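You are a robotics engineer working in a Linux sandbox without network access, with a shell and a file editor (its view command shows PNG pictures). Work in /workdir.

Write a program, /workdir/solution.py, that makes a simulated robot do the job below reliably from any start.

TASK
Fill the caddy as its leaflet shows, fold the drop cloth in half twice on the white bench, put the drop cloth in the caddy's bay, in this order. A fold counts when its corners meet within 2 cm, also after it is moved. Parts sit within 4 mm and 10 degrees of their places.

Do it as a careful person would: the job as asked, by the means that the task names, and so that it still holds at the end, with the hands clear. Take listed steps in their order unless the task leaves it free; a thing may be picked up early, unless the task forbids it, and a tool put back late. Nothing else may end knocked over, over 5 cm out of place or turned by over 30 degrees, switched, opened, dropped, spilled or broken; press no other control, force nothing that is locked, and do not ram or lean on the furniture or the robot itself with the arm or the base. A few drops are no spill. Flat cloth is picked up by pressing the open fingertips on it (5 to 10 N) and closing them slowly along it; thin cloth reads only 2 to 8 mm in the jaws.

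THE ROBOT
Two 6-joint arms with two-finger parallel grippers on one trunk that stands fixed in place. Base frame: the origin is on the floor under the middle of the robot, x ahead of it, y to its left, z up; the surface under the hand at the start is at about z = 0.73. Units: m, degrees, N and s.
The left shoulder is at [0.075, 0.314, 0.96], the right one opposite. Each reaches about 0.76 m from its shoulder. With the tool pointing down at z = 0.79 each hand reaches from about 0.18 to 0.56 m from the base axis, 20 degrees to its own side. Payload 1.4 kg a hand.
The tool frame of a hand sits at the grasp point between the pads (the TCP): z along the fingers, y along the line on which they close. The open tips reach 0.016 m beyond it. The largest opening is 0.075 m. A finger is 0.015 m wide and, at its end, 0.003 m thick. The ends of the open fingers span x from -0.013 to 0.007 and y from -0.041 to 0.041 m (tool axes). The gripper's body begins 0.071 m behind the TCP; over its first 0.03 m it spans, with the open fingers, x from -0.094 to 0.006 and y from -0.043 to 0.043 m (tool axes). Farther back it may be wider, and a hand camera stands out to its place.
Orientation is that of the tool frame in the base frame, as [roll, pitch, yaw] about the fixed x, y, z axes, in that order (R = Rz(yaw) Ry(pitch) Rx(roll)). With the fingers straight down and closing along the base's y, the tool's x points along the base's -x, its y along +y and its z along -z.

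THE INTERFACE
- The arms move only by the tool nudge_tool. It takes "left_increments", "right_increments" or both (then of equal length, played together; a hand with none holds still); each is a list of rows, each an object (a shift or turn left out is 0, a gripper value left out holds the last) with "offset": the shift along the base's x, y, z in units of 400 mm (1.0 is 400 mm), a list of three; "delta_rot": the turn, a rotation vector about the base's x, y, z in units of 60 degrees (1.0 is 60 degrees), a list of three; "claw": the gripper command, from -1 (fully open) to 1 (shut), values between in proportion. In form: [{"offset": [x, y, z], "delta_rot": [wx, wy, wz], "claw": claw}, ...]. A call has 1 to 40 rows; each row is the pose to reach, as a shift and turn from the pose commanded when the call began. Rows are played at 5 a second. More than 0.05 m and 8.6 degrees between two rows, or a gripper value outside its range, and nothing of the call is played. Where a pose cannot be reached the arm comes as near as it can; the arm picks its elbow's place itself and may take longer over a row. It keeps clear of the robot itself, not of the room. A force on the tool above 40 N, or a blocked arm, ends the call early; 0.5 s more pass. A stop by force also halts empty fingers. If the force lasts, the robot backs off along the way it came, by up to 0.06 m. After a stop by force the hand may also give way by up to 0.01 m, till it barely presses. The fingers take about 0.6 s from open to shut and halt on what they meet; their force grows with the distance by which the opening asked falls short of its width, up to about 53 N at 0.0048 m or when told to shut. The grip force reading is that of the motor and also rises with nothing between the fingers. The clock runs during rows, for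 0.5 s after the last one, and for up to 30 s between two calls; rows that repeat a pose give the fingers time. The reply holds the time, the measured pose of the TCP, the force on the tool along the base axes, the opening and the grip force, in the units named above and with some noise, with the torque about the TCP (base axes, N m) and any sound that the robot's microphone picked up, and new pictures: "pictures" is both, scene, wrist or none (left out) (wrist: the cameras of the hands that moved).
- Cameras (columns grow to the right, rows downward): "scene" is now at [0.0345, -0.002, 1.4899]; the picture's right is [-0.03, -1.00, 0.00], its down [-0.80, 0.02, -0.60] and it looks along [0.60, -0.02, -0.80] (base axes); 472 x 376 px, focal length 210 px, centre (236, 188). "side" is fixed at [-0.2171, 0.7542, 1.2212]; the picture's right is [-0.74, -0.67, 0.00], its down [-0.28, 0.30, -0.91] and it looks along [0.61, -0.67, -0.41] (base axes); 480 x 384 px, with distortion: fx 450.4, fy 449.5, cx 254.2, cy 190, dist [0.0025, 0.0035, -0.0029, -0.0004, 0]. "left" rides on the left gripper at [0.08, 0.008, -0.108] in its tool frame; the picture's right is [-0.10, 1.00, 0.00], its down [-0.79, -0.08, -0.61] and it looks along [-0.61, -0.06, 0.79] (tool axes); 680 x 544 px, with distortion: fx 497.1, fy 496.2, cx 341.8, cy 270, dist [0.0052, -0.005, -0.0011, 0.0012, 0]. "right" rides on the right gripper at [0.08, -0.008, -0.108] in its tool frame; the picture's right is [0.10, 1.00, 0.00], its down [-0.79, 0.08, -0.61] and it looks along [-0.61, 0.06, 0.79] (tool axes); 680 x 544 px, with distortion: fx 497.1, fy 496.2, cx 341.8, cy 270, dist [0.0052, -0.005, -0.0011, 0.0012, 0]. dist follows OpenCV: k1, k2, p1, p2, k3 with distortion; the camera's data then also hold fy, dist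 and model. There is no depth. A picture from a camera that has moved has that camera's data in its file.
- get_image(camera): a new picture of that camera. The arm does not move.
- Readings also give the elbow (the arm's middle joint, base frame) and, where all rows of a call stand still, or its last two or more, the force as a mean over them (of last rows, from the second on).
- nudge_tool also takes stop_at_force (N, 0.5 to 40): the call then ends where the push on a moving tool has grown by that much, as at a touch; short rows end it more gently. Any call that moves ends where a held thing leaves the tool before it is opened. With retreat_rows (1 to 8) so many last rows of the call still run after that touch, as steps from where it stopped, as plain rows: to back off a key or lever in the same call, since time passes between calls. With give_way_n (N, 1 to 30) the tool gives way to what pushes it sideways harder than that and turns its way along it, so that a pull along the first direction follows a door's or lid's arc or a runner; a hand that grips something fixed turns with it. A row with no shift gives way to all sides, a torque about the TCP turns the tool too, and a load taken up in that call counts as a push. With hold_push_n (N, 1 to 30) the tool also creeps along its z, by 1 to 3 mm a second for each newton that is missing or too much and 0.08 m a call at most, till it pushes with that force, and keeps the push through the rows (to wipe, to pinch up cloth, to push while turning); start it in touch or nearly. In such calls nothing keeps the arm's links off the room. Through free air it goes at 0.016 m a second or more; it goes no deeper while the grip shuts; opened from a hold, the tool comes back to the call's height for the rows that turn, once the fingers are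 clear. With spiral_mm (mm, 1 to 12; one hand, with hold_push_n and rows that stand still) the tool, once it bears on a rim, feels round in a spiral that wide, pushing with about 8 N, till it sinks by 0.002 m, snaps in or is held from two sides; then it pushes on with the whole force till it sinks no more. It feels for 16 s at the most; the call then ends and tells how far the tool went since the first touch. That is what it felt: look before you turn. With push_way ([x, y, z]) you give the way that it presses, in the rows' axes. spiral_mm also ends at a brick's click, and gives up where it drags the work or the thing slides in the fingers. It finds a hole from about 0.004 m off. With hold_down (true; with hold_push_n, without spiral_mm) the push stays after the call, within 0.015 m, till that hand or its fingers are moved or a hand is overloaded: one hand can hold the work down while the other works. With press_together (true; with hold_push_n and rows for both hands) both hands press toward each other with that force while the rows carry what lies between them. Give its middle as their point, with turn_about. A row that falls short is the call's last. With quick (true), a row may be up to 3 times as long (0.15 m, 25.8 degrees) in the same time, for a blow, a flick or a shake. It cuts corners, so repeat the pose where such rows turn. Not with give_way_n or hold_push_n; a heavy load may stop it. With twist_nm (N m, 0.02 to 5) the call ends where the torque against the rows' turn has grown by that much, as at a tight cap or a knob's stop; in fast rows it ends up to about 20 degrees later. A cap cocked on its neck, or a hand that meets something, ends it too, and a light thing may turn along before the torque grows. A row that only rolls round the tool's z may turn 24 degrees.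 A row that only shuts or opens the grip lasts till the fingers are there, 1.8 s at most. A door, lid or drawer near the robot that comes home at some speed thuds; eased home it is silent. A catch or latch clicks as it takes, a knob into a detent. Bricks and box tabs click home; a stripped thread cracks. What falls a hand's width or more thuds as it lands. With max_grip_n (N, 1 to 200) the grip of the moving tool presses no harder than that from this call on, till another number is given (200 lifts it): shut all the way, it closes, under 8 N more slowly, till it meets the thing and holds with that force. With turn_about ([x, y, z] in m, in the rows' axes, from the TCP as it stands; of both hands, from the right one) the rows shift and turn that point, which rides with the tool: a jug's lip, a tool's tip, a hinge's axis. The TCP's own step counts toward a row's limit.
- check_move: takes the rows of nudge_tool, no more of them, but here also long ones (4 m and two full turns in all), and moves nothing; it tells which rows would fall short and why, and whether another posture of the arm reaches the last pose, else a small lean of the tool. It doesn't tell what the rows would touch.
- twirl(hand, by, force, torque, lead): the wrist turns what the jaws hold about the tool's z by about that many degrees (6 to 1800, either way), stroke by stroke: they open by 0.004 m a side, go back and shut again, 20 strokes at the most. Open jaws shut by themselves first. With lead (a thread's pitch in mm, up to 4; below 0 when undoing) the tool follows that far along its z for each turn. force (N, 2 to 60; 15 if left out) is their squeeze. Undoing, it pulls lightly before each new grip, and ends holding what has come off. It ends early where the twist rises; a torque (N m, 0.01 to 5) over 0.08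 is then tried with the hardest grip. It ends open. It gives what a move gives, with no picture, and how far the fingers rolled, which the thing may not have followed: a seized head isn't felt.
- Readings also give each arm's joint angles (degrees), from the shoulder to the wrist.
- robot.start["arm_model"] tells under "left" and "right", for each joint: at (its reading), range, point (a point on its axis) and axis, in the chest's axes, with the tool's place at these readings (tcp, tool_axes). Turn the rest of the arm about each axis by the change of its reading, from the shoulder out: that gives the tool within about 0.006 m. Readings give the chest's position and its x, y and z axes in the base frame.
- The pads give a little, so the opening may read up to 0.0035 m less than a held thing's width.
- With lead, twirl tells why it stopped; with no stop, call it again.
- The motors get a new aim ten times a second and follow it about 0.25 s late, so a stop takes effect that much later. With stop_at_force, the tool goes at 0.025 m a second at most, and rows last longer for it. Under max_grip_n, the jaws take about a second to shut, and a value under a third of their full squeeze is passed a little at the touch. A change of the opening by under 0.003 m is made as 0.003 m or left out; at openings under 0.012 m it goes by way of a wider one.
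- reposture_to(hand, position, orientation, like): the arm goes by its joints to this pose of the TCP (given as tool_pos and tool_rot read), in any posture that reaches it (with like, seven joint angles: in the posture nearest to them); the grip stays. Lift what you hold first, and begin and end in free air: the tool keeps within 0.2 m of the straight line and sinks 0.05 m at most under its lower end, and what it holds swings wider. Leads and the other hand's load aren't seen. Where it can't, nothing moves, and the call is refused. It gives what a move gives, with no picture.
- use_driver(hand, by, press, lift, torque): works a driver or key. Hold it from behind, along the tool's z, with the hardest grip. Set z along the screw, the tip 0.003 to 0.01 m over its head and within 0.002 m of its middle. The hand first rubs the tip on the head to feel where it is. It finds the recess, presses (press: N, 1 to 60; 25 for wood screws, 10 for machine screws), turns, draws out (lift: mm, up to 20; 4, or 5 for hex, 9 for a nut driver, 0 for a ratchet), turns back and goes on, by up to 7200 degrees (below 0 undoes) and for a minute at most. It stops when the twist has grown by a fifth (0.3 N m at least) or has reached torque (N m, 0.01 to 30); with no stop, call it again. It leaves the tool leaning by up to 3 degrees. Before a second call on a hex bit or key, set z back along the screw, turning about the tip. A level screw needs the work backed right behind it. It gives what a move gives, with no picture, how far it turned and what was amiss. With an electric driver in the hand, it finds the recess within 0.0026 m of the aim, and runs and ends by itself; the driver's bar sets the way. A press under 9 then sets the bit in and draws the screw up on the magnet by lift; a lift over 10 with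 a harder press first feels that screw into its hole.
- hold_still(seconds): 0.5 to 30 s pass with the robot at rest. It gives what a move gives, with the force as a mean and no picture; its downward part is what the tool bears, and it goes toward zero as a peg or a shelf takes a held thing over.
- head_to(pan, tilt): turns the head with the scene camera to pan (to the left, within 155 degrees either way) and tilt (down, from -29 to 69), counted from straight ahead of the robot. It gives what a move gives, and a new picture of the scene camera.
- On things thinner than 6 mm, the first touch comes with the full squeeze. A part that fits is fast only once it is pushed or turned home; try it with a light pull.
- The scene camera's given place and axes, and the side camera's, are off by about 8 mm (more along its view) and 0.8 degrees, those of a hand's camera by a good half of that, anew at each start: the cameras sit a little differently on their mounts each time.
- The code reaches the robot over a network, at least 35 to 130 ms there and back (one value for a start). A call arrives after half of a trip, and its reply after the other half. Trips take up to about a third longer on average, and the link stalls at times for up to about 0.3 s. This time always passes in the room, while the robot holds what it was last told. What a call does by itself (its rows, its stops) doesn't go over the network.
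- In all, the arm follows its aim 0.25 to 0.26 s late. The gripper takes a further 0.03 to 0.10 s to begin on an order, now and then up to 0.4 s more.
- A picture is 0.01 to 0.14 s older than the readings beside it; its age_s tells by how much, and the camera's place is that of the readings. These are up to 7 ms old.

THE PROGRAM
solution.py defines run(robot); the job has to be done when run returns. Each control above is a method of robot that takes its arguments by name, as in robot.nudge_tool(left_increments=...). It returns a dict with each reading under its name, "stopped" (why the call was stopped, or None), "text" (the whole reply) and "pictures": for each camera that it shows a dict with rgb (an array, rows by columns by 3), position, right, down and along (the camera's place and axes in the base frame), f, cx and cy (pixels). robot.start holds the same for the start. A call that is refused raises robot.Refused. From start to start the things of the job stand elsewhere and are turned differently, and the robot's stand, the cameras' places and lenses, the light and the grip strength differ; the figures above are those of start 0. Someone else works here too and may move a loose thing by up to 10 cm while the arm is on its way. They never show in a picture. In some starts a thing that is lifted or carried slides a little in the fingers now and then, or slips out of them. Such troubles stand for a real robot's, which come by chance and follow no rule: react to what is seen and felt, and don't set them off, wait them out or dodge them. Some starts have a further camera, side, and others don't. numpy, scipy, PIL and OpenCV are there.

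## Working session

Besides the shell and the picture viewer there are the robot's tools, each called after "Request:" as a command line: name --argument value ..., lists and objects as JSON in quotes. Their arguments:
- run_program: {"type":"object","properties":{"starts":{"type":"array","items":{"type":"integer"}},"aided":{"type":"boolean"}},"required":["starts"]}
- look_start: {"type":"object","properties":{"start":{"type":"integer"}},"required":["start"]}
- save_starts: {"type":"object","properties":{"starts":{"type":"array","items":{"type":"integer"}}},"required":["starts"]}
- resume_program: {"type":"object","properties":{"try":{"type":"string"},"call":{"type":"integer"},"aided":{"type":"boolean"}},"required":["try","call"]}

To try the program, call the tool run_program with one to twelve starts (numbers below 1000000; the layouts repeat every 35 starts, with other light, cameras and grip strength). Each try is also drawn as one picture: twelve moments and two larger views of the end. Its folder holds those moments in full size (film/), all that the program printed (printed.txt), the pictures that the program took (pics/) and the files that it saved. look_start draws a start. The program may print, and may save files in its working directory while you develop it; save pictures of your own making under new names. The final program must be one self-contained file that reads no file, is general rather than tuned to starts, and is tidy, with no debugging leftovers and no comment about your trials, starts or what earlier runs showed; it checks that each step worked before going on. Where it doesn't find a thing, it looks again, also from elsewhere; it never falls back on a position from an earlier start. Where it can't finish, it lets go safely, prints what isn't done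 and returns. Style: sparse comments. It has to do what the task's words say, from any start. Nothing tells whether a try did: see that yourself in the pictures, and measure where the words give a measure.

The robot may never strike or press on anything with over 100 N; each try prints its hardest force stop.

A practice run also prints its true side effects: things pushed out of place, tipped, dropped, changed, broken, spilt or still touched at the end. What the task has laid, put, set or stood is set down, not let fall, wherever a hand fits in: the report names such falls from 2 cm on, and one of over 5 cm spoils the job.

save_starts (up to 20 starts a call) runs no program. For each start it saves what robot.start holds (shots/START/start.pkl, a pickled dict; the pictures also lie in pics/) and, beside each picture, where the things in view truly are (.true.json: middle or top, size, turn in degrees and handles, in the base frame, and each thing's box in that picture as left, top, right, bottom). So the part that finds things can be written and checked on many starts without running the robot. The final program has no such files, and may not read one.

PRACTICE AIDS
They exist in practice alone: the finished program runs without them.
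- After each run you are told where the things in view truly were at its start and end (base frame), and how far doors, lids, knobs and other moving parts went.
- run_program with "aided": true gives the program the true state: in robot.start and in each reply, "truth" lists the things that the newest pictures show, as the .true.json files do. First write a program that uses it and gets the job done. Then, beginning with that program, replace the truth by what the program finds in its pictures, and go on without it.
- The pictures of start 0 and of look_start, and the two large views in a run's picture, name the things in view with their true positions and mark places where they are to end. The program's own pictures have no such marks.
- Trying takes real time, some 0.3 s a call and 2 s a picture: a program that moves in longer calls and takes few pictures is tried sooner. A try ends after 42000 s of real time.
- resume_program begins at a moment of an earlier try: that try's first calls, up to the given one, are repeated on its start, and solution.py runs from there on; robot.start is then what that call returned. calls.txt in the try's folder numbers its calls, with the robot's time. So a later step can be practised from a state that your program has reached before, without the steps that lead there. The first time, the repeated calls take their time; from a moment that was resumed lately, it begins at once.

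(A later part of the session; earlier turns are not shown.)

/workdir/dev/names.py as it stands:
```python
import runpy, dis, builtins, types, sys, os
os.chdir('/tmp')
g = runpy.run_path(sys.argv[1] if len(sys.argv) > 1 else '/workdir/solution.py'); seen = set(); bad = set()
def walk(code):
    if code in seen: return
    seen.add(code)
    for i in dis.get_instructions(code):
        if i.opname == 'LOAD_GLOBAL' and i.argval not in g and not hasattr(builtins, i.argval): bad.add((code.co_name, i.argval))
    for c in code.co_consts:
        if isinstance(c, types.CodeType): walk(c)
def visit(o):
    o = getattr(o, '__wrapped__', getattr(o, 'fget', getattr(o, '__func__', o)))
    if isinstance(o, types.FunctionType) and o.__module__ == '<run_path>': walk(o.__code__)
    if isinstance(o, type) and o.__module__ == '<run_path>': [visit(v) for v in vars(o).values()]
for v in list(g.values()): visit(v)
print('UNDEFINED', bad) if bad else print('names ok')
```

```bash
cd /workdir && ls && wc -l src/*.py && cat mk.sh
```

```text
__pycache__
dev
exp
log.txt
mk.sh
pics
runs
shots
solution.py
src
src_ctx19
src_ctx21
src_ctx22
src_ctx23
start0
states
tile.py
v
   120 src/a_base.py
   250 src/b_arm.py
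   193 src/c_view.py
   299 src/d_marks.py
   171 src/e_world.py
   174 src/f_hands.py
   269 src/g_parts.py
   143 src/h_grasp.py
   325 src/i_fill.py
   140 src/p_cloth.py
   249 src/q_fold.py
    51 src/r_job.py
  2384 total
#!/bin/bash
# mk.sh driver... : src + dev harness + experiment driver(s) -> solution.py ;  mk.sh final : the tidy program
cd /workdir
if [ "$1" = final ]; then cat src/*.py | grep -v '#D$' > solution.py
else cat src/*.py dev/rec.py $(for d in "$@"; do echo dev/$d.py; done) > solution.py; fi
python -m py_compile solution.py && python dev/names.py
```

```bash
cd /workdir && cat src/i_fill.py
```

```text
# --------------------------------------------------------- filling the caddy

SURE = 0.16
LIFT = np.eye(6)[1]
PROBES = np.array([(0, 0), (0, 0), (0, 0), (-1, 0), (1, 0), (0, 1), (0, -1)]) * 0.0013


class Filler(Worker):
    """Brings pots and brushes to the caddy."""

    def glance(self, arm):
        return Tints(self.picture(arm), self.world)

    def recheck(self, part, pictures):
        """The part near where it should be, with what stands before it masked."""
        others = [other for other in self.world.parts.values() if other.name != part.name]
        return find_near(part, [picture.without(
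            other for other in others if norm((other.middle - picture.view.p)[:2]) < norm((part.middle - picture.view.p)[:2]))
            for picture in pictures])

    def notice(self, name, pictures, centre, reach, least=SURE):
        """Look for the part round centre and remember where it is. Gives how sure that is."""
        if not pictures:
            return 0
        parts = self.world.parts
        found = [self.recheck(parts[name], pictures)] if name in parts else []
        if not found or found[0].score < 1.5 * SURE:
            found += [part for part in find_part(name, pictures, self.world, centre, reach) if not found or part.score > 1.3 * found[0].score]
        others = [other for other in parts.values() if other.name != name]
        found = [part for part in found if all(other.distance(part.middle) > 0.01 * (not other.is_pot) for other in others)]
        best = max(found, key=lambda part: part.score, default=None)
        log('   notice', name, best and f'{best.middle} {best.axis.round(2)} {best.score:.2f} {best.rival:.2f}')  #D
        if best is None or best.score < least:
            return 0
        parts[name] = best.levelled()
        return best.score

    def look_at(self, spot, distance, pitch, arm=None, swing=0):
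        """Pictures of a spot on the bench: one, or none if the arm finds no place for it."""
        arm = arm or (self.left if spot[1] > 0 else self.right)
        pose = self.viewpoint(arm, spot, distance, swing, pitch, lowest=0.85)
        with suppress(Trouble):
            if pose:
                self.travel({arm: pose}, openings={arm: OPEN}, rest=1, pictures='wrist')
                return [self.glance(arm)]
        return []

    def search(self, name):
        """Look for a part from above, first where it was last seen and then all over the bench."""
        world = self.world
        x = world.sheet.place[0]
        last = world.parts[name].middle if name in world.parts else np.array([x - 0.2, world.board.place[1], BENCH])
        spots = [np.array([x + dx, y, BENCH]) for dx in (-0.19, 0, 0.15) for y in (-0.55, -0.35, -0.15, 0.05, 0.25, 0.45)]
        for spot in [last] + sorted(spots, key=lambda spot: norm(spot - last)):
            score = self.notice(name, self.look_at(spot, 0.32, 0), spot, 0.2, SURE / 2)
            if 0 < score < 1.5 * SURE:
                spot = world.parts[name].middle
                score = self.notice(name, self.look_at(spot, 0.2, 15), spot, 0.05)
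            if score:
                return
            world.parts.pop(name, None)
        raise Trouble(f'{Part(name, last)} was not found')

    def roomy_opening(self, part, p, R):
        """The widest opening with which the fingers get to and from a grasp."""
        points = np.linspace(p, stand_off(p, R)[0], 4)
        for gap in (0.011, 0.009, 0.007, 0.005):
            if self.world.clearance(hand_spheres(2 * (part.radius + gap)), points, R, (part.name,)).min() > 0.004:
                break
        return 2 * (part.radius + gap)

    def confirm(self, arm, part):
        """Look at the part and its neighbours from close by. Gives the part, or None if it is somewhere else."""
        world, pictures = self.world, [self.glance(arm)]
        if not self.notice(part.name, pictures, part.middle, 0.12):
            self.search(part.name)
            return None
        for other in list(world.parts.values()):
            if other.name != part.name and other.name not in world.done and other.distance(part.middle) < 0.07:
                other = self.recheck(other, pictures)
                if other.score > 2 * SURE:
                    world.parts[other.name] = other.levelled()
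        seen = world.parts[part.name]
        return seen if norm(seen.middle - part.middle) < 0.015 and seen.axis @ part.axis > 0.97 else None

    def take(self, arm, held):
        """Pick the part up. Gives how it lies in the hand, or None if it has to be planned anew."""
        world, part = self.world, self.world.parts[held.name]
        spin = SPINS[comfort(world, arm, [held], part, 0.006).argmax()]
        p, R = arm.attempt = holding(held, part, spin)
        self.travel({arm: stand_off(p, R)}, openings={arm: self.roomy_opening(part, p, R)}, rest=1, pictures='wrist')
        note(self, 'hover', arm)  #D
        part = self.confirm(arm, part)
        if part is None:
            return None
        p, R = holding(held, part, spin)
        halfway, opening = (p + stand_off(p, R)[0]) / 2, self.roomy_opening(part, p, R)
        if world.clearance(hand_spheres(opening), np.array([p, halfway]), R, (part.name,)).min() < -0.002:
            return None
        arrived = self.move({arm: arm.line([(halfway, R), (p, R)])}, 0.3, {arm: opening})
        if arrived and norm(arm.pose()[0] - p) > 0.003:
            arrived = self.reach({arm: (p, R)}, 0.003, 2, 0.2)
        log('   grasp miss', (1000 * (p - arm.pose()[0]) @ R).round(1), arrived)  #D
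        if norm(arm.pose()[0] - p) > 0.005 + 0.003 * arrived:
            self.move({arm: arm.line([stand_off(p, R)])}, 0.3)
            raise Blocked(f'the {arm.name} hand did not get to {part}')
        self.grip({arm: 0}, max_grip_n=28 if part.is_pot else 36)
        note(self, 'gripped', arm)  #D
        p, R = arm.pose()
        if abs(arm.width - 2 * part.radius + 0.0015) > 0.004:
            self.let_go(arm, part)
            raise Trouble(f'the fingers missed {part}')
        guess = part.seen_from(p, R)
        guess.foot[1] = guess.axis[1] = guess.sunk = 0
        self.move({arm: arm.line([lifted(p, R, part.sunk)])}, 0.25, rest=1, pictures='wrist')
        note(self, 'lifted', arm)  #D
        return self.inspect(arm, guess)[0]

    def inspect(self, arm, held):
        """How the part lies in the hand now, and the picture that shows it."""
        if arm.width < 1.4 * held.radius:
            raise Dropped
        picture = self.glance(arm)
        seen, score = find_held(held, picture)
        log('   held', (1000 * seen.foot).round(1), '%.1f' % np.degrees(pitch_of(seen)), 'moved', (1000 * (seen.foot - held.foot)).round(1), '%.2f' % score)  #D
        return seen if score > 0.12 else held, picture.view

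    def let_go(self, arm, part):
        self.ease(arm)
        p, R = arm.pose()
        self.grip({arm: self.roomy_opening(part, p, R)}, 3)
        log('   opening moved', (1000 * (arm.pose()[0] - p)).round(1))  #D
        self.move({arm: arm.line([stand_off(p, R)])}, 0.3, rest=1, pictures='wrist')
        note(self, 'left', arm)  #D

    def poise(self, arm, held, p, R, height):
        """Go to where the shoulder alone would lower the hand by that height to the pose."""
        lever = norm((p + R @ held.foot - arm.base)[:2]) - SHOULDER[0]
        pose = arm.pose(arm.joints(p, R) - LIFT * height / lever)
        if not self.move({arm: arm.line([pose])}, 0.25, rest=1, pictures='wrist') and norm(arm.pose()[0] - pose[0]) > 0.006:
            raise Blocked(f'the {arm.name} hand was stopped on its way down')

    def set_down(self, arm, held, target, spin):
        """Lower the part by the shoulder until that lags behind, and let go."""
        self.travel({arm: holding(held, target, spin, 0.03)}, held, rest=1, pictures='wrist')
        note(self, 'above', arm)  #D
        held = self.inspect(arm, held)[0]
        p, R = holding(held, target, spin)
        self.poise(arm, held, p, R, 0.015)
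        for _ in range(6):
            before = arm.q[1]
            step = np.clip(arm.pose()[0][2] - p[2] - 0.004, 0, 0.008) / -arm.jacobian(target.foot)[2, 1] + 0.016
            self.inch(arm, step * LIFT, free=False)
            log('   down', (1000 * (arm.pose()[0] - p)).round(1), 'short %.2f' % np.degrees(before + step - arm.q[1]), np.degrees(held.moved(*arm.pose()).axis[:2]).round(1))  #D
            height = arm.pose()[0][2] - p[2]
            if height < -0.015 or before + step - arm.q[1] > 0.008 + 0.008 * (height > 0.008):
                break
        if height > 0.016:
            self.move({arm: arm.line([(p + 0.04 * UP, R)])}, 0.25)
            raise Blocked(f'something is in the way of {held}')
        part = self.world.parts[held.name] = held.moved(*arm.pose()).levelled()
        self.let_go(arm, part)
        self.notice(held.name, [self.glance(arm)], part.middle, 0.1)

    def enter(self, arm, held, seat, spin):
        """Bring the part's foot into its hole: the wrist aims, the shoulder lowers. Gives the grip and seat, or None."""
        bias, misses, aimings = np.zeros(3), 0, 0
        self.poise(arm, held, *holding(held, seat, spin, DEPTH), 0.007)
        while misses < len(PROBES):
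            held, view = self.inspect(arm, held)
            part = held.moved(*arm.pose())
            seat = find_seat(part, view, self.world) or seat
            ahead = unit((part.foot - view.p) * [1, 1, 0])
            wanted = seat.along(DEPTH - 0.0007) + PROBES[misses] @ [ahead, np.cross(UP, ahead)]
            J, steps = arm.jacobian(part.foot), np.zeros(6)
            steps[[1, 3, 4]] = np.linalg.solve(J[:, [1, 3, 4]], wanted - part.foot - bias)
            tilt = norm(np.cross(held.moved(*arm.pose(arm.q + steps)).axis, UP))
            height, lever = -steps[1] * J[2, 1], -J[2, 1]
            errors = np.abs(steps) * norm(J, axis=0) * (1 - LIFT)
            log('   aim h %.1f' % (1000 * height), 'wrist', (1000 * steps * norm(J, axis=0))[3:5].round(1), 'tilt %.1f' % np.degrees(tilt), 'lag', np.degrees(arm.lag[[1, 3, 4]]).round(2).tolist())  #D
            aimings += 1
            if aimings > 9:
                misses, aimings = misses + 1, 0
            elif height < 0.0015:
                self.inch(arm, (height - 0.006) / lever * LIFT, free=False, pictures='wrist')
            elif tilt > 0.045 + 0.005 * aimings:
                self.poise(arm, held, *holding(held, seat, spin, DEPTH), 0.007)
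            elif errors.max() > 0.0006 + 0.0001 * aimings or height > 0.014:
                steps[1] = (height > 0.012) * (height - 0.007) / lever
                self.inch(arm, steps * (errors > 0.0005) + steps * LIFT, pictures='wrist')
            else:
                self.inch(arm, (steps[1] + 0.016 + 0.001 / lever) * LIFT, free=False, pictures='wrist')
                view, part = self.picture(arm), held.moved(*arm.pose())
                seat, foot = find_seat(part, view, self.world) or seat, part.foot
                off = foot + bias - seat.along(DEPTH)
                log('TRY', held.name, misses, aimings, 'r %.2f' % lever, 'aimed', (1000 * steps * norm(J, axis=0))[3:5].round(1), 'at', (1000 * np.array([off @ ahead, off @ np.cross(UP, ahead), off[2]])).round(1), 'IN' if off[2] < -0.0022 else 'OUT', 'lag2 %.2f' % np.degrees(arm.aim[1] - arm.q[1] - arm.lag[1].sum()))  #D
                if off[2] < -0.0022 and self.push_home(arm, held, seat, spin):
                    return held, seat
                if abs(off[2]) < 0.004:
                    bias -= 0.6 * (foot - view.p) * (off[2] + 0.0005) / (foot - view.p)[2]
                misses, aimings = misses + 1, 0
                self.inch(arm, (min(off[2], 0) - 0.006) / lever * LIFT, free=False, pictures='wrist')
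        return None

    def push_home(self, arm, held, seat, spin):
        """Lower the part to the bottom of its hole; False if it sticks, and then it is drawn out again."""
        p, R = holding(held, seat, spin)
        for lift, least in ((0.008, 0.014), (-0.003, 0.009), (-0.007, 0.009)):
            self.move({arm: arm.line([(p + lift * UP, R)])}, 0.15, free=False)
            left = held.moved(*arm.pose()).foot[2] - seat.foot[2]
            log('   push', '%.1f' % (1000 * left), (1000 * (arm.pose()[0] - p)).round(1))  #D
            if left < 0.003:
                break
            if left > least + 0.002:
                self.move({arm: arm.line([(p + (DEPTH + 0.004) * UP, R)])}, 0.2, free=False)
                return False
        return True

    def insert(self, arm, held, spin):
        """Seat the part. Gives how it lies in the hand if that has to be planned anew."""
        world, name = self.world, held.name
        planned = world.seat(name)
        self.travel({arm: holding(held, planned, spin, DEPTH + 0.03)}, held, rest=1, pictures='wrist')
        note(self, 'over', arm)  #D
        seen, view = self.inspect(arm, held)
        seat = find_seat(seen.moved(*arm.pose()), view, world)
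        log('   seat', seat and (1000 * (seat.foot - planned.foot)).round(1))  #D
        if seat is None:
            self.refind_caddy(view)
            raise Trouble(f'the hole for {held} cannot be seen')
        if norm(seat.foot - planned.foot) > 0.02 or seen.axis @ held.axis < 0.98:
            return seen
        result = self.enter(arm, seen, seat, spin)
        if result is None:
            raise Trouble(f'{held} does not go into its hole')
        world.parts[name] = result[1]
        self.let_go(arm, result[1])
        return None

    def check_seated(self, arm, name):
        """Look at the part in the caddy, from other sides if it is hidden."""
        world = self.world
        others = (picture for swing in (0, 45, -45) for picture in self.look_at(world.seat(name).middle, 0.2, 10, arm, swing))
        for picture in chain([self.glance(arm)], others):
            seat = find_seat(world.seat(name), picture.view, world) or world.seat(name)
            part = self.recheck(seat, [picture])
            log('SEATED', name, (1000 * (part.middle - seat.middle)).round(1), part.axis, '%.2f' % part.score, 't %.0f' % self.reply['time'])  #D
            if part.score > 0.1 and norm(np.cross(part.middle - seat.middle, unit(seat.middle - picture.view.p))) < 0.0035 and part.axis[2] > 0.99:
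                world.parts[name] = seat
                world.done.add(name)
                return
            if part.score > 2 * SURE:
                world.parts[name] = part
                return
        self.search(name)

    def refind_caddy(self, *views):
        """Where the caddy stands now: roughly by the head camera, and closely by these pictures of a hand."""
        world = self.world
        caddy = follow_landmark(world.caddy, self.look_round(-35, 55), radians(np.arange(-42, 43, 6)))
        fitted, share = fit_landmark(caddy, views, 0.03) if views else (caddy, 0)
        log('   caddy', (1000 * (fitted.place - world.caddy.place)).round(), '%.2f' % share)  #D
        world.caddy.place = (fitted if share > 0.45 else caddy).place
        world.parts.update({name: world.seat(name) for name in world.done})

    def deliver(self, arm, held, target):
        """Put the held part on the target, or else on the next best place. Gives where it went."""
        world, source = self.world, self.world.parts[held.name]
        for attempt in range(8):
            move = attempt < 4 and move_to(world, arm, [(held, 1)], world.seat(held.name) if target.sunk else target)
            move = move or best_move(world, source, {arm: [(held, 1)]}, range(attempt >= 4, 4))
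            if move is None:
                break
            arm.attempt = holding(held, move.target, move.spin)
            with arm.wary():
                held = self.insert(arm, held, move.spin) if move.target.sunk else self.set_down(arm, held, move.target, move.spin)
            if held is None:
                return move.target
        raise Trouble(f'there is no place for {held}')

    def advance(self, name):
        """Bring the part one move nearer to its seat. False if no hand gets at it."""
        world = self.world
        if name not in world.parts:
            self.search(name)
        move, held = plan_move(world, world.parts[name]), None
        if move is None:
            log('NOPLAN', name)  #D
            return False
        log('MOVE', name, move.arm.name, 'pitch %.0f' % np.degrees(pitch_of(move.held)), 'worth %.3f' % move.worth, move.target.foot, 't %.0f' % self.reply['time'])  #D
        try:
            with move.arm.wary():
                held = self.take(move.arm, move.held)
            if held and self.deliver(move.arm, held, move.target).sunk:
                self.check_seated(move.arm, name)
        except Dropped:
            log('DROPPED', name)  #D
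            self.grip({move.arm: OPEN})
            world.parts[name] = Part(name, at_height(move.arm.pose()[0], BENCH))
            self.search(name)
        return True

    def find_pots(self, views):
        pictures = [Tints(view, self.world) for view in views]
        for name in sorted(PAINTS, key='white'.__eq__):
            self.notice(name, pictures, self.world.board.frame[0], 0.28, SURE / 2)

    def fill(self):
        world = self.world
        for name in [name for name in PAINTS if name not in world.parts]:
            with suppress(Trouble):
                self.search(name)
        for group in (list(PAINTS), [0, 1, 2]):
            for name in group * 3:
                for arm in self.arms:
                    arm.take_heart()
                for _ in range(9):
                    if name in world.done or not self.advance(name):
                        break
            missing = [str(Part(name, UP)) for name in group if name not in world.done]
            if missing:
                raise Trouble(f'not in the caddy: {", ".join(missing)}')
        self.refind_caddy(*(picture.view for picture in self.look_at(world.caddy.frame[0], 0.36, 10, self.right)))
```

```bash
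cd /workdir && cat src/a_base.py src/b_arm.py
```

```text
"""Fill the paint caddy, fold the drop cloth twice and lay it in the caddy's bay."""
from contextlib import contextmanager, suppress
from copy import copy
from functools import cache, reduce
from itertools import chain, product
from typing import NamedTuple

import cv2
import numpy as np
from numpy import cos, pi, radians, sin
from numpy.linalg import norm
from scipy import ndimage
from scipy.optimize import least_squares
from scipy.spatial.transform import Rotation

BENCH = 0.73
EAST, NORTH, UP = np.eye(3)
OPEN = 0.075


class Trouble(Exception):
    """A step could not be done."""


class Blocked(Trouble):
    """The arm did not get where it was sent."""


class Dropped(Exception):
    """What the hand held is gone."""


# ---------------------------------------------------------------- geometry

def turn(vector):
    return Rotation.from_rotvec(vector).as_matrix()


def turn_of(matrix):
    return Rotation.from_matrix(matrix).as_rotvec()


def about(axis, angle):
    angle = np.asarray(angle)[..., None, None]
    cross = np.cross(np.eye(3), axis)
    return np.eye(3) + sin(angle) * cross + (1 - cos(angle)) * (cross @ cross)


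def unit(v):
    return v / np.maximum(norm(v, axis=-1, keepdims=True), 1e-12)


def level(angle):
    """Horizontal unit vectors."""
    return np.stack([cos(angle), sin(angle), np.zeros_like(angle)], -1)


def bearing(v):
    return np.arctan2(v[..., 1], v[..., 0])


def wrap(angle):
    return (angle + pi) % (2 * pi) - pi


def at_height(point, z):
    return np.array([point[0], point[1], z])


def frame_along(axis, side):
    x = unit(np.cross(side, axis))
    return np.c_[x, np.cross(axis, x), axis]


def hand_frame(heading, pitch):
    """Fingers down, then leaning forward by pitch towards heading."""
    return about(UP, heading) @ about(NORTH, pi - pitch)


# -------------------------------------------------------------- kinematics

SHOULDER, UPPER_ARM, FOREARM, WRIST = np.array([[0.02, 0, 0.96], [0, 0, 0.264], [0.245, 0, 0.06], [0.074, 0, 0]])
TOOL_OFFSET = np.array([0.044, 0, 0.1663])
TOOL_AT_ZERO = about(NORTH, pi / 2)
STIFFNESS = np.array([80, 80, 80, 10, 10, 10])
JOINT_LOW = radians([-140, -88, -72, -88, -88, -118])
JOINT_HIGH = radians([140, 118, 85, 88, 88, 118])


def forward(base, q):
    """TCP, tool axes, and a point and an axis for each joint; for one or many postures."""
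    q = np.moveaxis(q, -1, 0)
    swing = about(UP, q[0])
    upper, fore, wrist = (swing @ about(NORTH, angle) for angle in np.cumsum(q[1:4], 0))
    R = wrist @ about(UP, q[4]) @ about(EAST, q[5]) @ TOOL_AT_ZERO
    zero = np.zeros_like(R[..., 0])
    points = base + np.cumsum([zero, swing @ SHOULDER, upper @ UPPER_ARM, fore @ FOREARM, wrist @ WRIST, zero], 0)
    axes = np.array([swing[..., 2], swing[..., 1], swing[..., 1], swing[..., 1], wrist[..., 2], R[..., 2]])
    return points[5] + R @ TOOL_OFFSET, R, points, axes


def inverse(base, p, R):
    """Joint angles for one or many tool poses; the elbow bends past its limit where the arm is too short."""
    centre = p - R @ TOOL_OFFSET - base
    swing = bearing(centre)
    M = about(UP, -swing) @ R @ TOOL_AT_ZERO.T
    dip = np.arctan2(-M[..., 2, 0], M[..., 0, 0])
    r = np.hypot(centre[..., 0], centre[..., 1]) - SHOULDER[0] - WRIST[0] * cos(dip)
    z = centre[..., 2] - SHOULDER[2] + WRIST[0] * sin(dip)
    upper, fore = norm(UPPER_ARM), norm(FOREARM)
    stretch = (r * r + z * z - upper ** 2 - fore ** 2) / (2 * upper * fore)
    bend = np.arccos(np.clip(stretch, -1, 1)) - np.sqrt(np.maximum(stretch - 1, 0))
    lift = np.arctan2(r, z) - np.arctan2(fore * sin(bend), upper + fore * cos(bend))
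    elbow = bend - np.arctan2(FOREARM[0], FOREARM[2])
    return np.stack([swing, lift, elbow, dip - lift - elbow, np.arcsin(np.clip(M[..., 1, 0], -1, 1)),
                     np.arctan2(-M[..., 1, 2], M[..., 1, 1])], -1)


def margins(q):
    return np.minimum(q - JOINT_LOW, JOINT_HIGH - q)


class Arm:
    """One arm: its calibration, and commands that lead each joint by its friction lag."""

    def __init__(self, name, start):
        self.name = name
        self.side = 1 if name == 'left' else -1
        self.base = np.array([0.06, 0.3 * self.side, 0])
        self.offsets, self.shift, self.tilt = np.zeros(6), np.zeros(3), np.zeros(3)
        self.read(start)
        self.aim = self.q.copy()
        self.opening = OPEN
        self.lag = np.stack([np.zeros(6), radians([0.25, 1.1, 0.8, 0.6, 0.7, 0.7])], 1)
        self.lag_cov = np.tile(np.diag(radians([0.3, 0.25]) ** 2), (6, 1, 1))
        camera = start['pictures'][name]
        p, R = forward(self.base, self.q)[:2]
        self.eye = R.T @ (camera['position'] - p), R.T @ camera_axes(camera)
        self.attempt, self.failures, self.shyness = None, [], 0

    @contextmanager
    def wary(self):
        """If the step fails, keep away from the pose that was attempted, and from the trunk if the arm was stopped."""
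        try:
            yield
        except Trouble as trouble:
            log('TROUBLE', trouble)  #D
            self.failures.append(self.attempt)
            self.shyness += 0.005 * isinstance(trouble, Blocked)

    def take_heart(self):
        self.failures, self.shyness = [], 0

    def read(self, reply):
        R = Rotation.from_euler('xyz', reply[self.name + '_tool_rot'], degrees=True).as_matrix()
        self.q = inverse(self.base, np.array(reply[self.name + '_tool_pos']), R)
        self.width = reply[self.name + '_width']
        self.force = np.array(reply[self.name + '_contact_force'])

    @property
    def mount(self):
        """The shift and turn by which the whole arm is off."""
        pivot, R = self.base + 0.96 * UP, turn(self.tilt + [0.002 * self.side, -0.015, 0])
        return pivot - R @ pivot + self.shift, R

    def chain(self, q=None):
        """Like forward, but as the arm truly stands."""
        origin, M = self.mount
        p, R, points, axes = forward(self.base, (self.q if q is None else q) + self.offsets)
        return p @ M.T + origin, M @ R, points @ M.T + origin, axes @ M.T

    def pose(self, q=None):
        return self.chain(q)[:2]

    def joints(self, p, R):
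        origin, M = self.mount
        return inverse(self.base, (p - origin) @ M, M.T @ R) - self.offsets

    def slack(self, p, R):
        """How far the joints stay from their limits, in radians; negative out of reach."""
        return margins(self.joints(p, R)).min(-1)

    def jacobian(self, point):
        """How a point that rides with the tool moves with each joint."""
        _, _, origins, axes = self.chain()
        return np.cross(axes, point - origins).T

    def raised(self, p, R, z):
        """The pose lifted to at least that height, and drawn in as far as the reach demands."""
        if z <= p[2]:
            return p, R
        points = at_height(p, z) - np.outer(np.arange(0, 0.15, 0.005), level(bearing(p - self.base)))
        return points[np.argmax(self.slack(points, R) > 0.03)], R

    def line(self, poses, start=None):
        """Joint path along straight lines through the poses."""
        q = self.q if start is None else start
        path, (p0, R0) = [q[None]], self.pose(q)
        for p, R in poses:
            w = turn_of(R @ R0.T)
            t = np.linspace(0, 1, 2 + int(max(norm(p - p0) / 0.01, norm(w) / 0.04)))[1:, None]
            path.append(self.joints(p0 + t * (p - p0), turn(t * w) @ R0))
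            p0, R0 = p, R
        return self.checked(np.vstack(path))

    def arc(self, pose, start=None):
        """Joint path that turns all joints evenly."""
        q, goal = self.q if start is None else start, self.joints(*pose)
        return self.checked(np.linspace(q, goal, 2 + int(np.abs(goal - q).max() / 0.03)))

    def checked(self, path):
        if (margins(path[1:]) + [0, 0, 0.2, 0, 0, 0]).min() < -0.07:
            raise Trouble(f'the {self.name} hand cannot reach')
        return path

    def effort(self, path):
        """Progress along a joint path, in rows at full speed."""
        p, R = forward(self.base, path)[:2]
        shifts, turns = norm(np.diff(p, axis=0), axis=1), norm(turn_of(R[1:] @ R[:-1].mT), axis=1)
        return np.r_[0, np.cumsum(np.maximum(shifts / 0.04, turns / 0.125) + 1e-6)]

    def lead(self, path):
        """Commands that drag the joints along the path."""
        middle, half = self.lag.T
        aims, aim, q = [], self.aim, self.q
        for goal in path:
            moving = np.abs(goal - q) > 0.08 * half + radians(0.02)
            aim = np.where(moving, goal + middle + half * np.sign(goal - q), aim)
            q = np.where(moving, goal, q)
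            aims.append(np.clip(aim, JOINT_LOW, JOINT_HIGH))
        return aims

    def pushing(self, force):
        """The command with which the fingertips press with this force where they are."""
        p, R, origins, axes = forward(self.base, self.q + self.offsets)
        give = np.cross(axes, p + 0.014 * R[:, 2] - origins) @ force / STIFFNESS
        middle, half = self.lag.T
        return self.q + middle + give + np.clip(give, -half, half)

    def learn(self, before, aims):
        """Update each joint's dead band from the lag that is left after a free move."""
        middle, half = self.lag.T
        if np.abs(self.aim - self.q - middle).max() > radians(5):
            return
        q, way = before, np.zeros(6)
        for aim in aims:
            dragged = np.clip(q, aim - middle - half, aim - middle + half)
            way = np.where(np.abs(dragged - q) > 1e-4, np.sign(dragged - q), way)
            q = dragged
        for j in np.flatnonzero(way):
            h = np.array([1, way[j]])
            travel = min(np.abs(self.q - before).max(), 0.5)
            cov = self.lag_cov[j] + np.diag(radians([0.3, 0.15]) ** 2) * (travel + 0.02)
            gain = cov @ h / (h @ cov @ h + radians(0.15) ** 2)
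            self.lag[j] += gain * (self.aim[j] - self.q[j] - h @ self.lag[j])
            self.lag_cov[j] = cov - np.outer(gain, h @ cov)
        self.lag[:, 1] = np.clip(self.lag[:, 1], radians(0.1), radians(2))
        self.lag[:, 0] = np.clip(self.lag[:, 0], *(self.aim - self.q + np.outer([-1.2, 1.2], self.lag[:, 1])))

    def forget_aim(self):
        """The robot has reset its command to about where the arm is."""
        self.aim = self.q.copy()
        self.lag[:, 0] = 0
        self.lag_cov[:] = np.diag(radians([0.6, 0.1]) ** 2)


def camera_axes(picture):
    u, _, vt = np.linalg.svd(np.c_[picture['right'], picture['down'], picture['along']])
    return u @ vt


class Body:
    """Plays joint paths on the robot."""

    def __init__(self, robot):
        self.robot = robot
        self.left, self.right = self.arms = Arm('left', robot.start), Arm('right', robot.start)
        self.reply = robot.start

    def call(self, control, **arguments):
        self.reply = getattr(self.robot, control)(**arguments)
        for arm in self.arms:
            arm.read(self.reply)
        return self.reply

    def send(self, aims, openings=None, **options):
        """One call through the commanded joint angles; steps that are too long are split."""
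        poses = {arm: [forward(arm.base, q)[:2] for q in [arm.aim, *aims[arm]]] for arm in aims}
        count = len(next(iter(aims.values())))
        widths = {arm: np.r_[arm.opening, np.broadcast_to((openings or {}).get(arm, arm.opening), count)] for arm in aims}
        rows = {arm: [] for arm in aims}
        for i in range(count):
            steps = {arm: (way[i + 1][0] - way[i][0], turn_of(way[i + 1][1] @ way[i][1].T)) for arm, way in poses.items()}
            parts = 1 + int(max(max(norm(d) / 0.049, norm(w) / 0.147) for d, w in steps.values()))
            for arm, (d, w) in steps.items():
                p, R = poses[arm][i]
                rows[arm] += [(p + t * d, turn(t * w) @ R, widths[arm][i + 1]) for t in np.arange(1, parts + 1) / parts]
        origin = {arm: poses[arm][0] for arm in aims}
        total = len(next(iter(rows.values())))
        for first in range(0, total, 40):
            arguments = dict(options)
            if first + 40 < total:
                arguments.pop('pictures', None)
            for arm in aims:
                p0, R0 = origin[arm]
                arguments[arm.name + '_increments'] = [
                    {'offset': ((p - p0) / 0.4).tolist(), 'delta_rot': (turn_of(R @ R0.T) * 3 / pi).tolist(),
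                     'claw': float(np.clip(1 - 2 * width / OPEN, -1, 1))} for p, R, width in rows[arm][first:first + 40]]
                origin[arm] = rows[arm][first:first + 40][-1][:2]
            reply = self.call('nudge_tool', **arguments)
            short = [arm for arm in aims if reply['stopped'] or f'{arm.name} hand out of reach' in reply['text']]
            for arm in aims:
                arm.aim, arm.opening = aims[arm][-1], widths[arm][-1]
            for arm in short:
                arm.forget_aim()
            if short:
                return False
        return True

    def move(self, paths, speed=1.0, openings=None, free=True, rest=0, **options):
        """Run joint paths together, easing in and out. False if the robot stopped short."""
        efforts = {arm: arm.effort(path) for arm, path in paths.items()}
        length = max(effort[-1] for effort in efforts.values()) / speed
        pace = [1.0]
        while sum(pace) < length:
            i = np.arange(len(pace) + 1)
            pace = np.minimum(1, np.minimum(0.5 * (i + 1), 0.25 * 2.0 ** i[::-1]))
        t = np.r_[np.cumsum(pace) / sum(pace), np.ones(rest)]
        before = {arm: arm.q for arm in paths}
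        aims = {arm: arm.lead(np.stack([np.interp(t * efforts[arm][-1], efforts[arm], joint) for joint in path.T], 1))
                for arm, path in paths.items()}
        done = self.send(aims, openings, **options)
        if done and free:
            for arm in paths:
                arm.learn(before[arm], aims[arm])
        return done

    def reach(self, goals, within=0.002, tries=3, speed=0.5, **options):
        """Straight to the goal poses, then correct what is left."""
        for _ in range(tries):
            if not self.move({arm: arm.line([pose]) for arm, pose in goals.items()}, speed, **options):
                return False
            goals = {arm: (p, R) for arm, (p, R) in goals.items()
                     if norm(arm.pose()[0] - p) > within or norm(turn_of(arm.pose()[1] @ R.T)) > 10 * within}
            if not goals:
                break
        return True

    def inch(self, arm, *steps, free=True, **options):
        """Turn a few joints by these steps in turn, while their friction holds the others."""
        middle, half = arm.lag.T
        before, q, aims = arm.q, arm.q, []
        for step in steps:
            rows = 2 + int(np.abs(step).max() / 0.015)
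            aims += list(q + middle + half * np.sign(step) + np.outer(np.arange(1, rows + 1) / rows, step))
            q = q + step
        done = self.send({arm: aims + aims[-1:]}, **options)
        if done and free:
            arm.learn(before, aims)
        return done

    def ease(self, *arms):
        """Stop pushing, without moving."""
        return self.send({arm: [arm.q + arm.lag[:, 0]] * 2 for arm in arms})

    def grip(self, openings, rows=1, **options):
        """Change the openings evenly over some rows while the arms stand still."""
        ramps = {arm: np.linspace(min(arm.opening, arm.width) if width < arm.width else arm.width, width, rows + 1)[1:]
                 for arm, width in openings.items()}
        return self.send({arm: [arm.aim] * rows for arm in openings}, ramps, **options)
```

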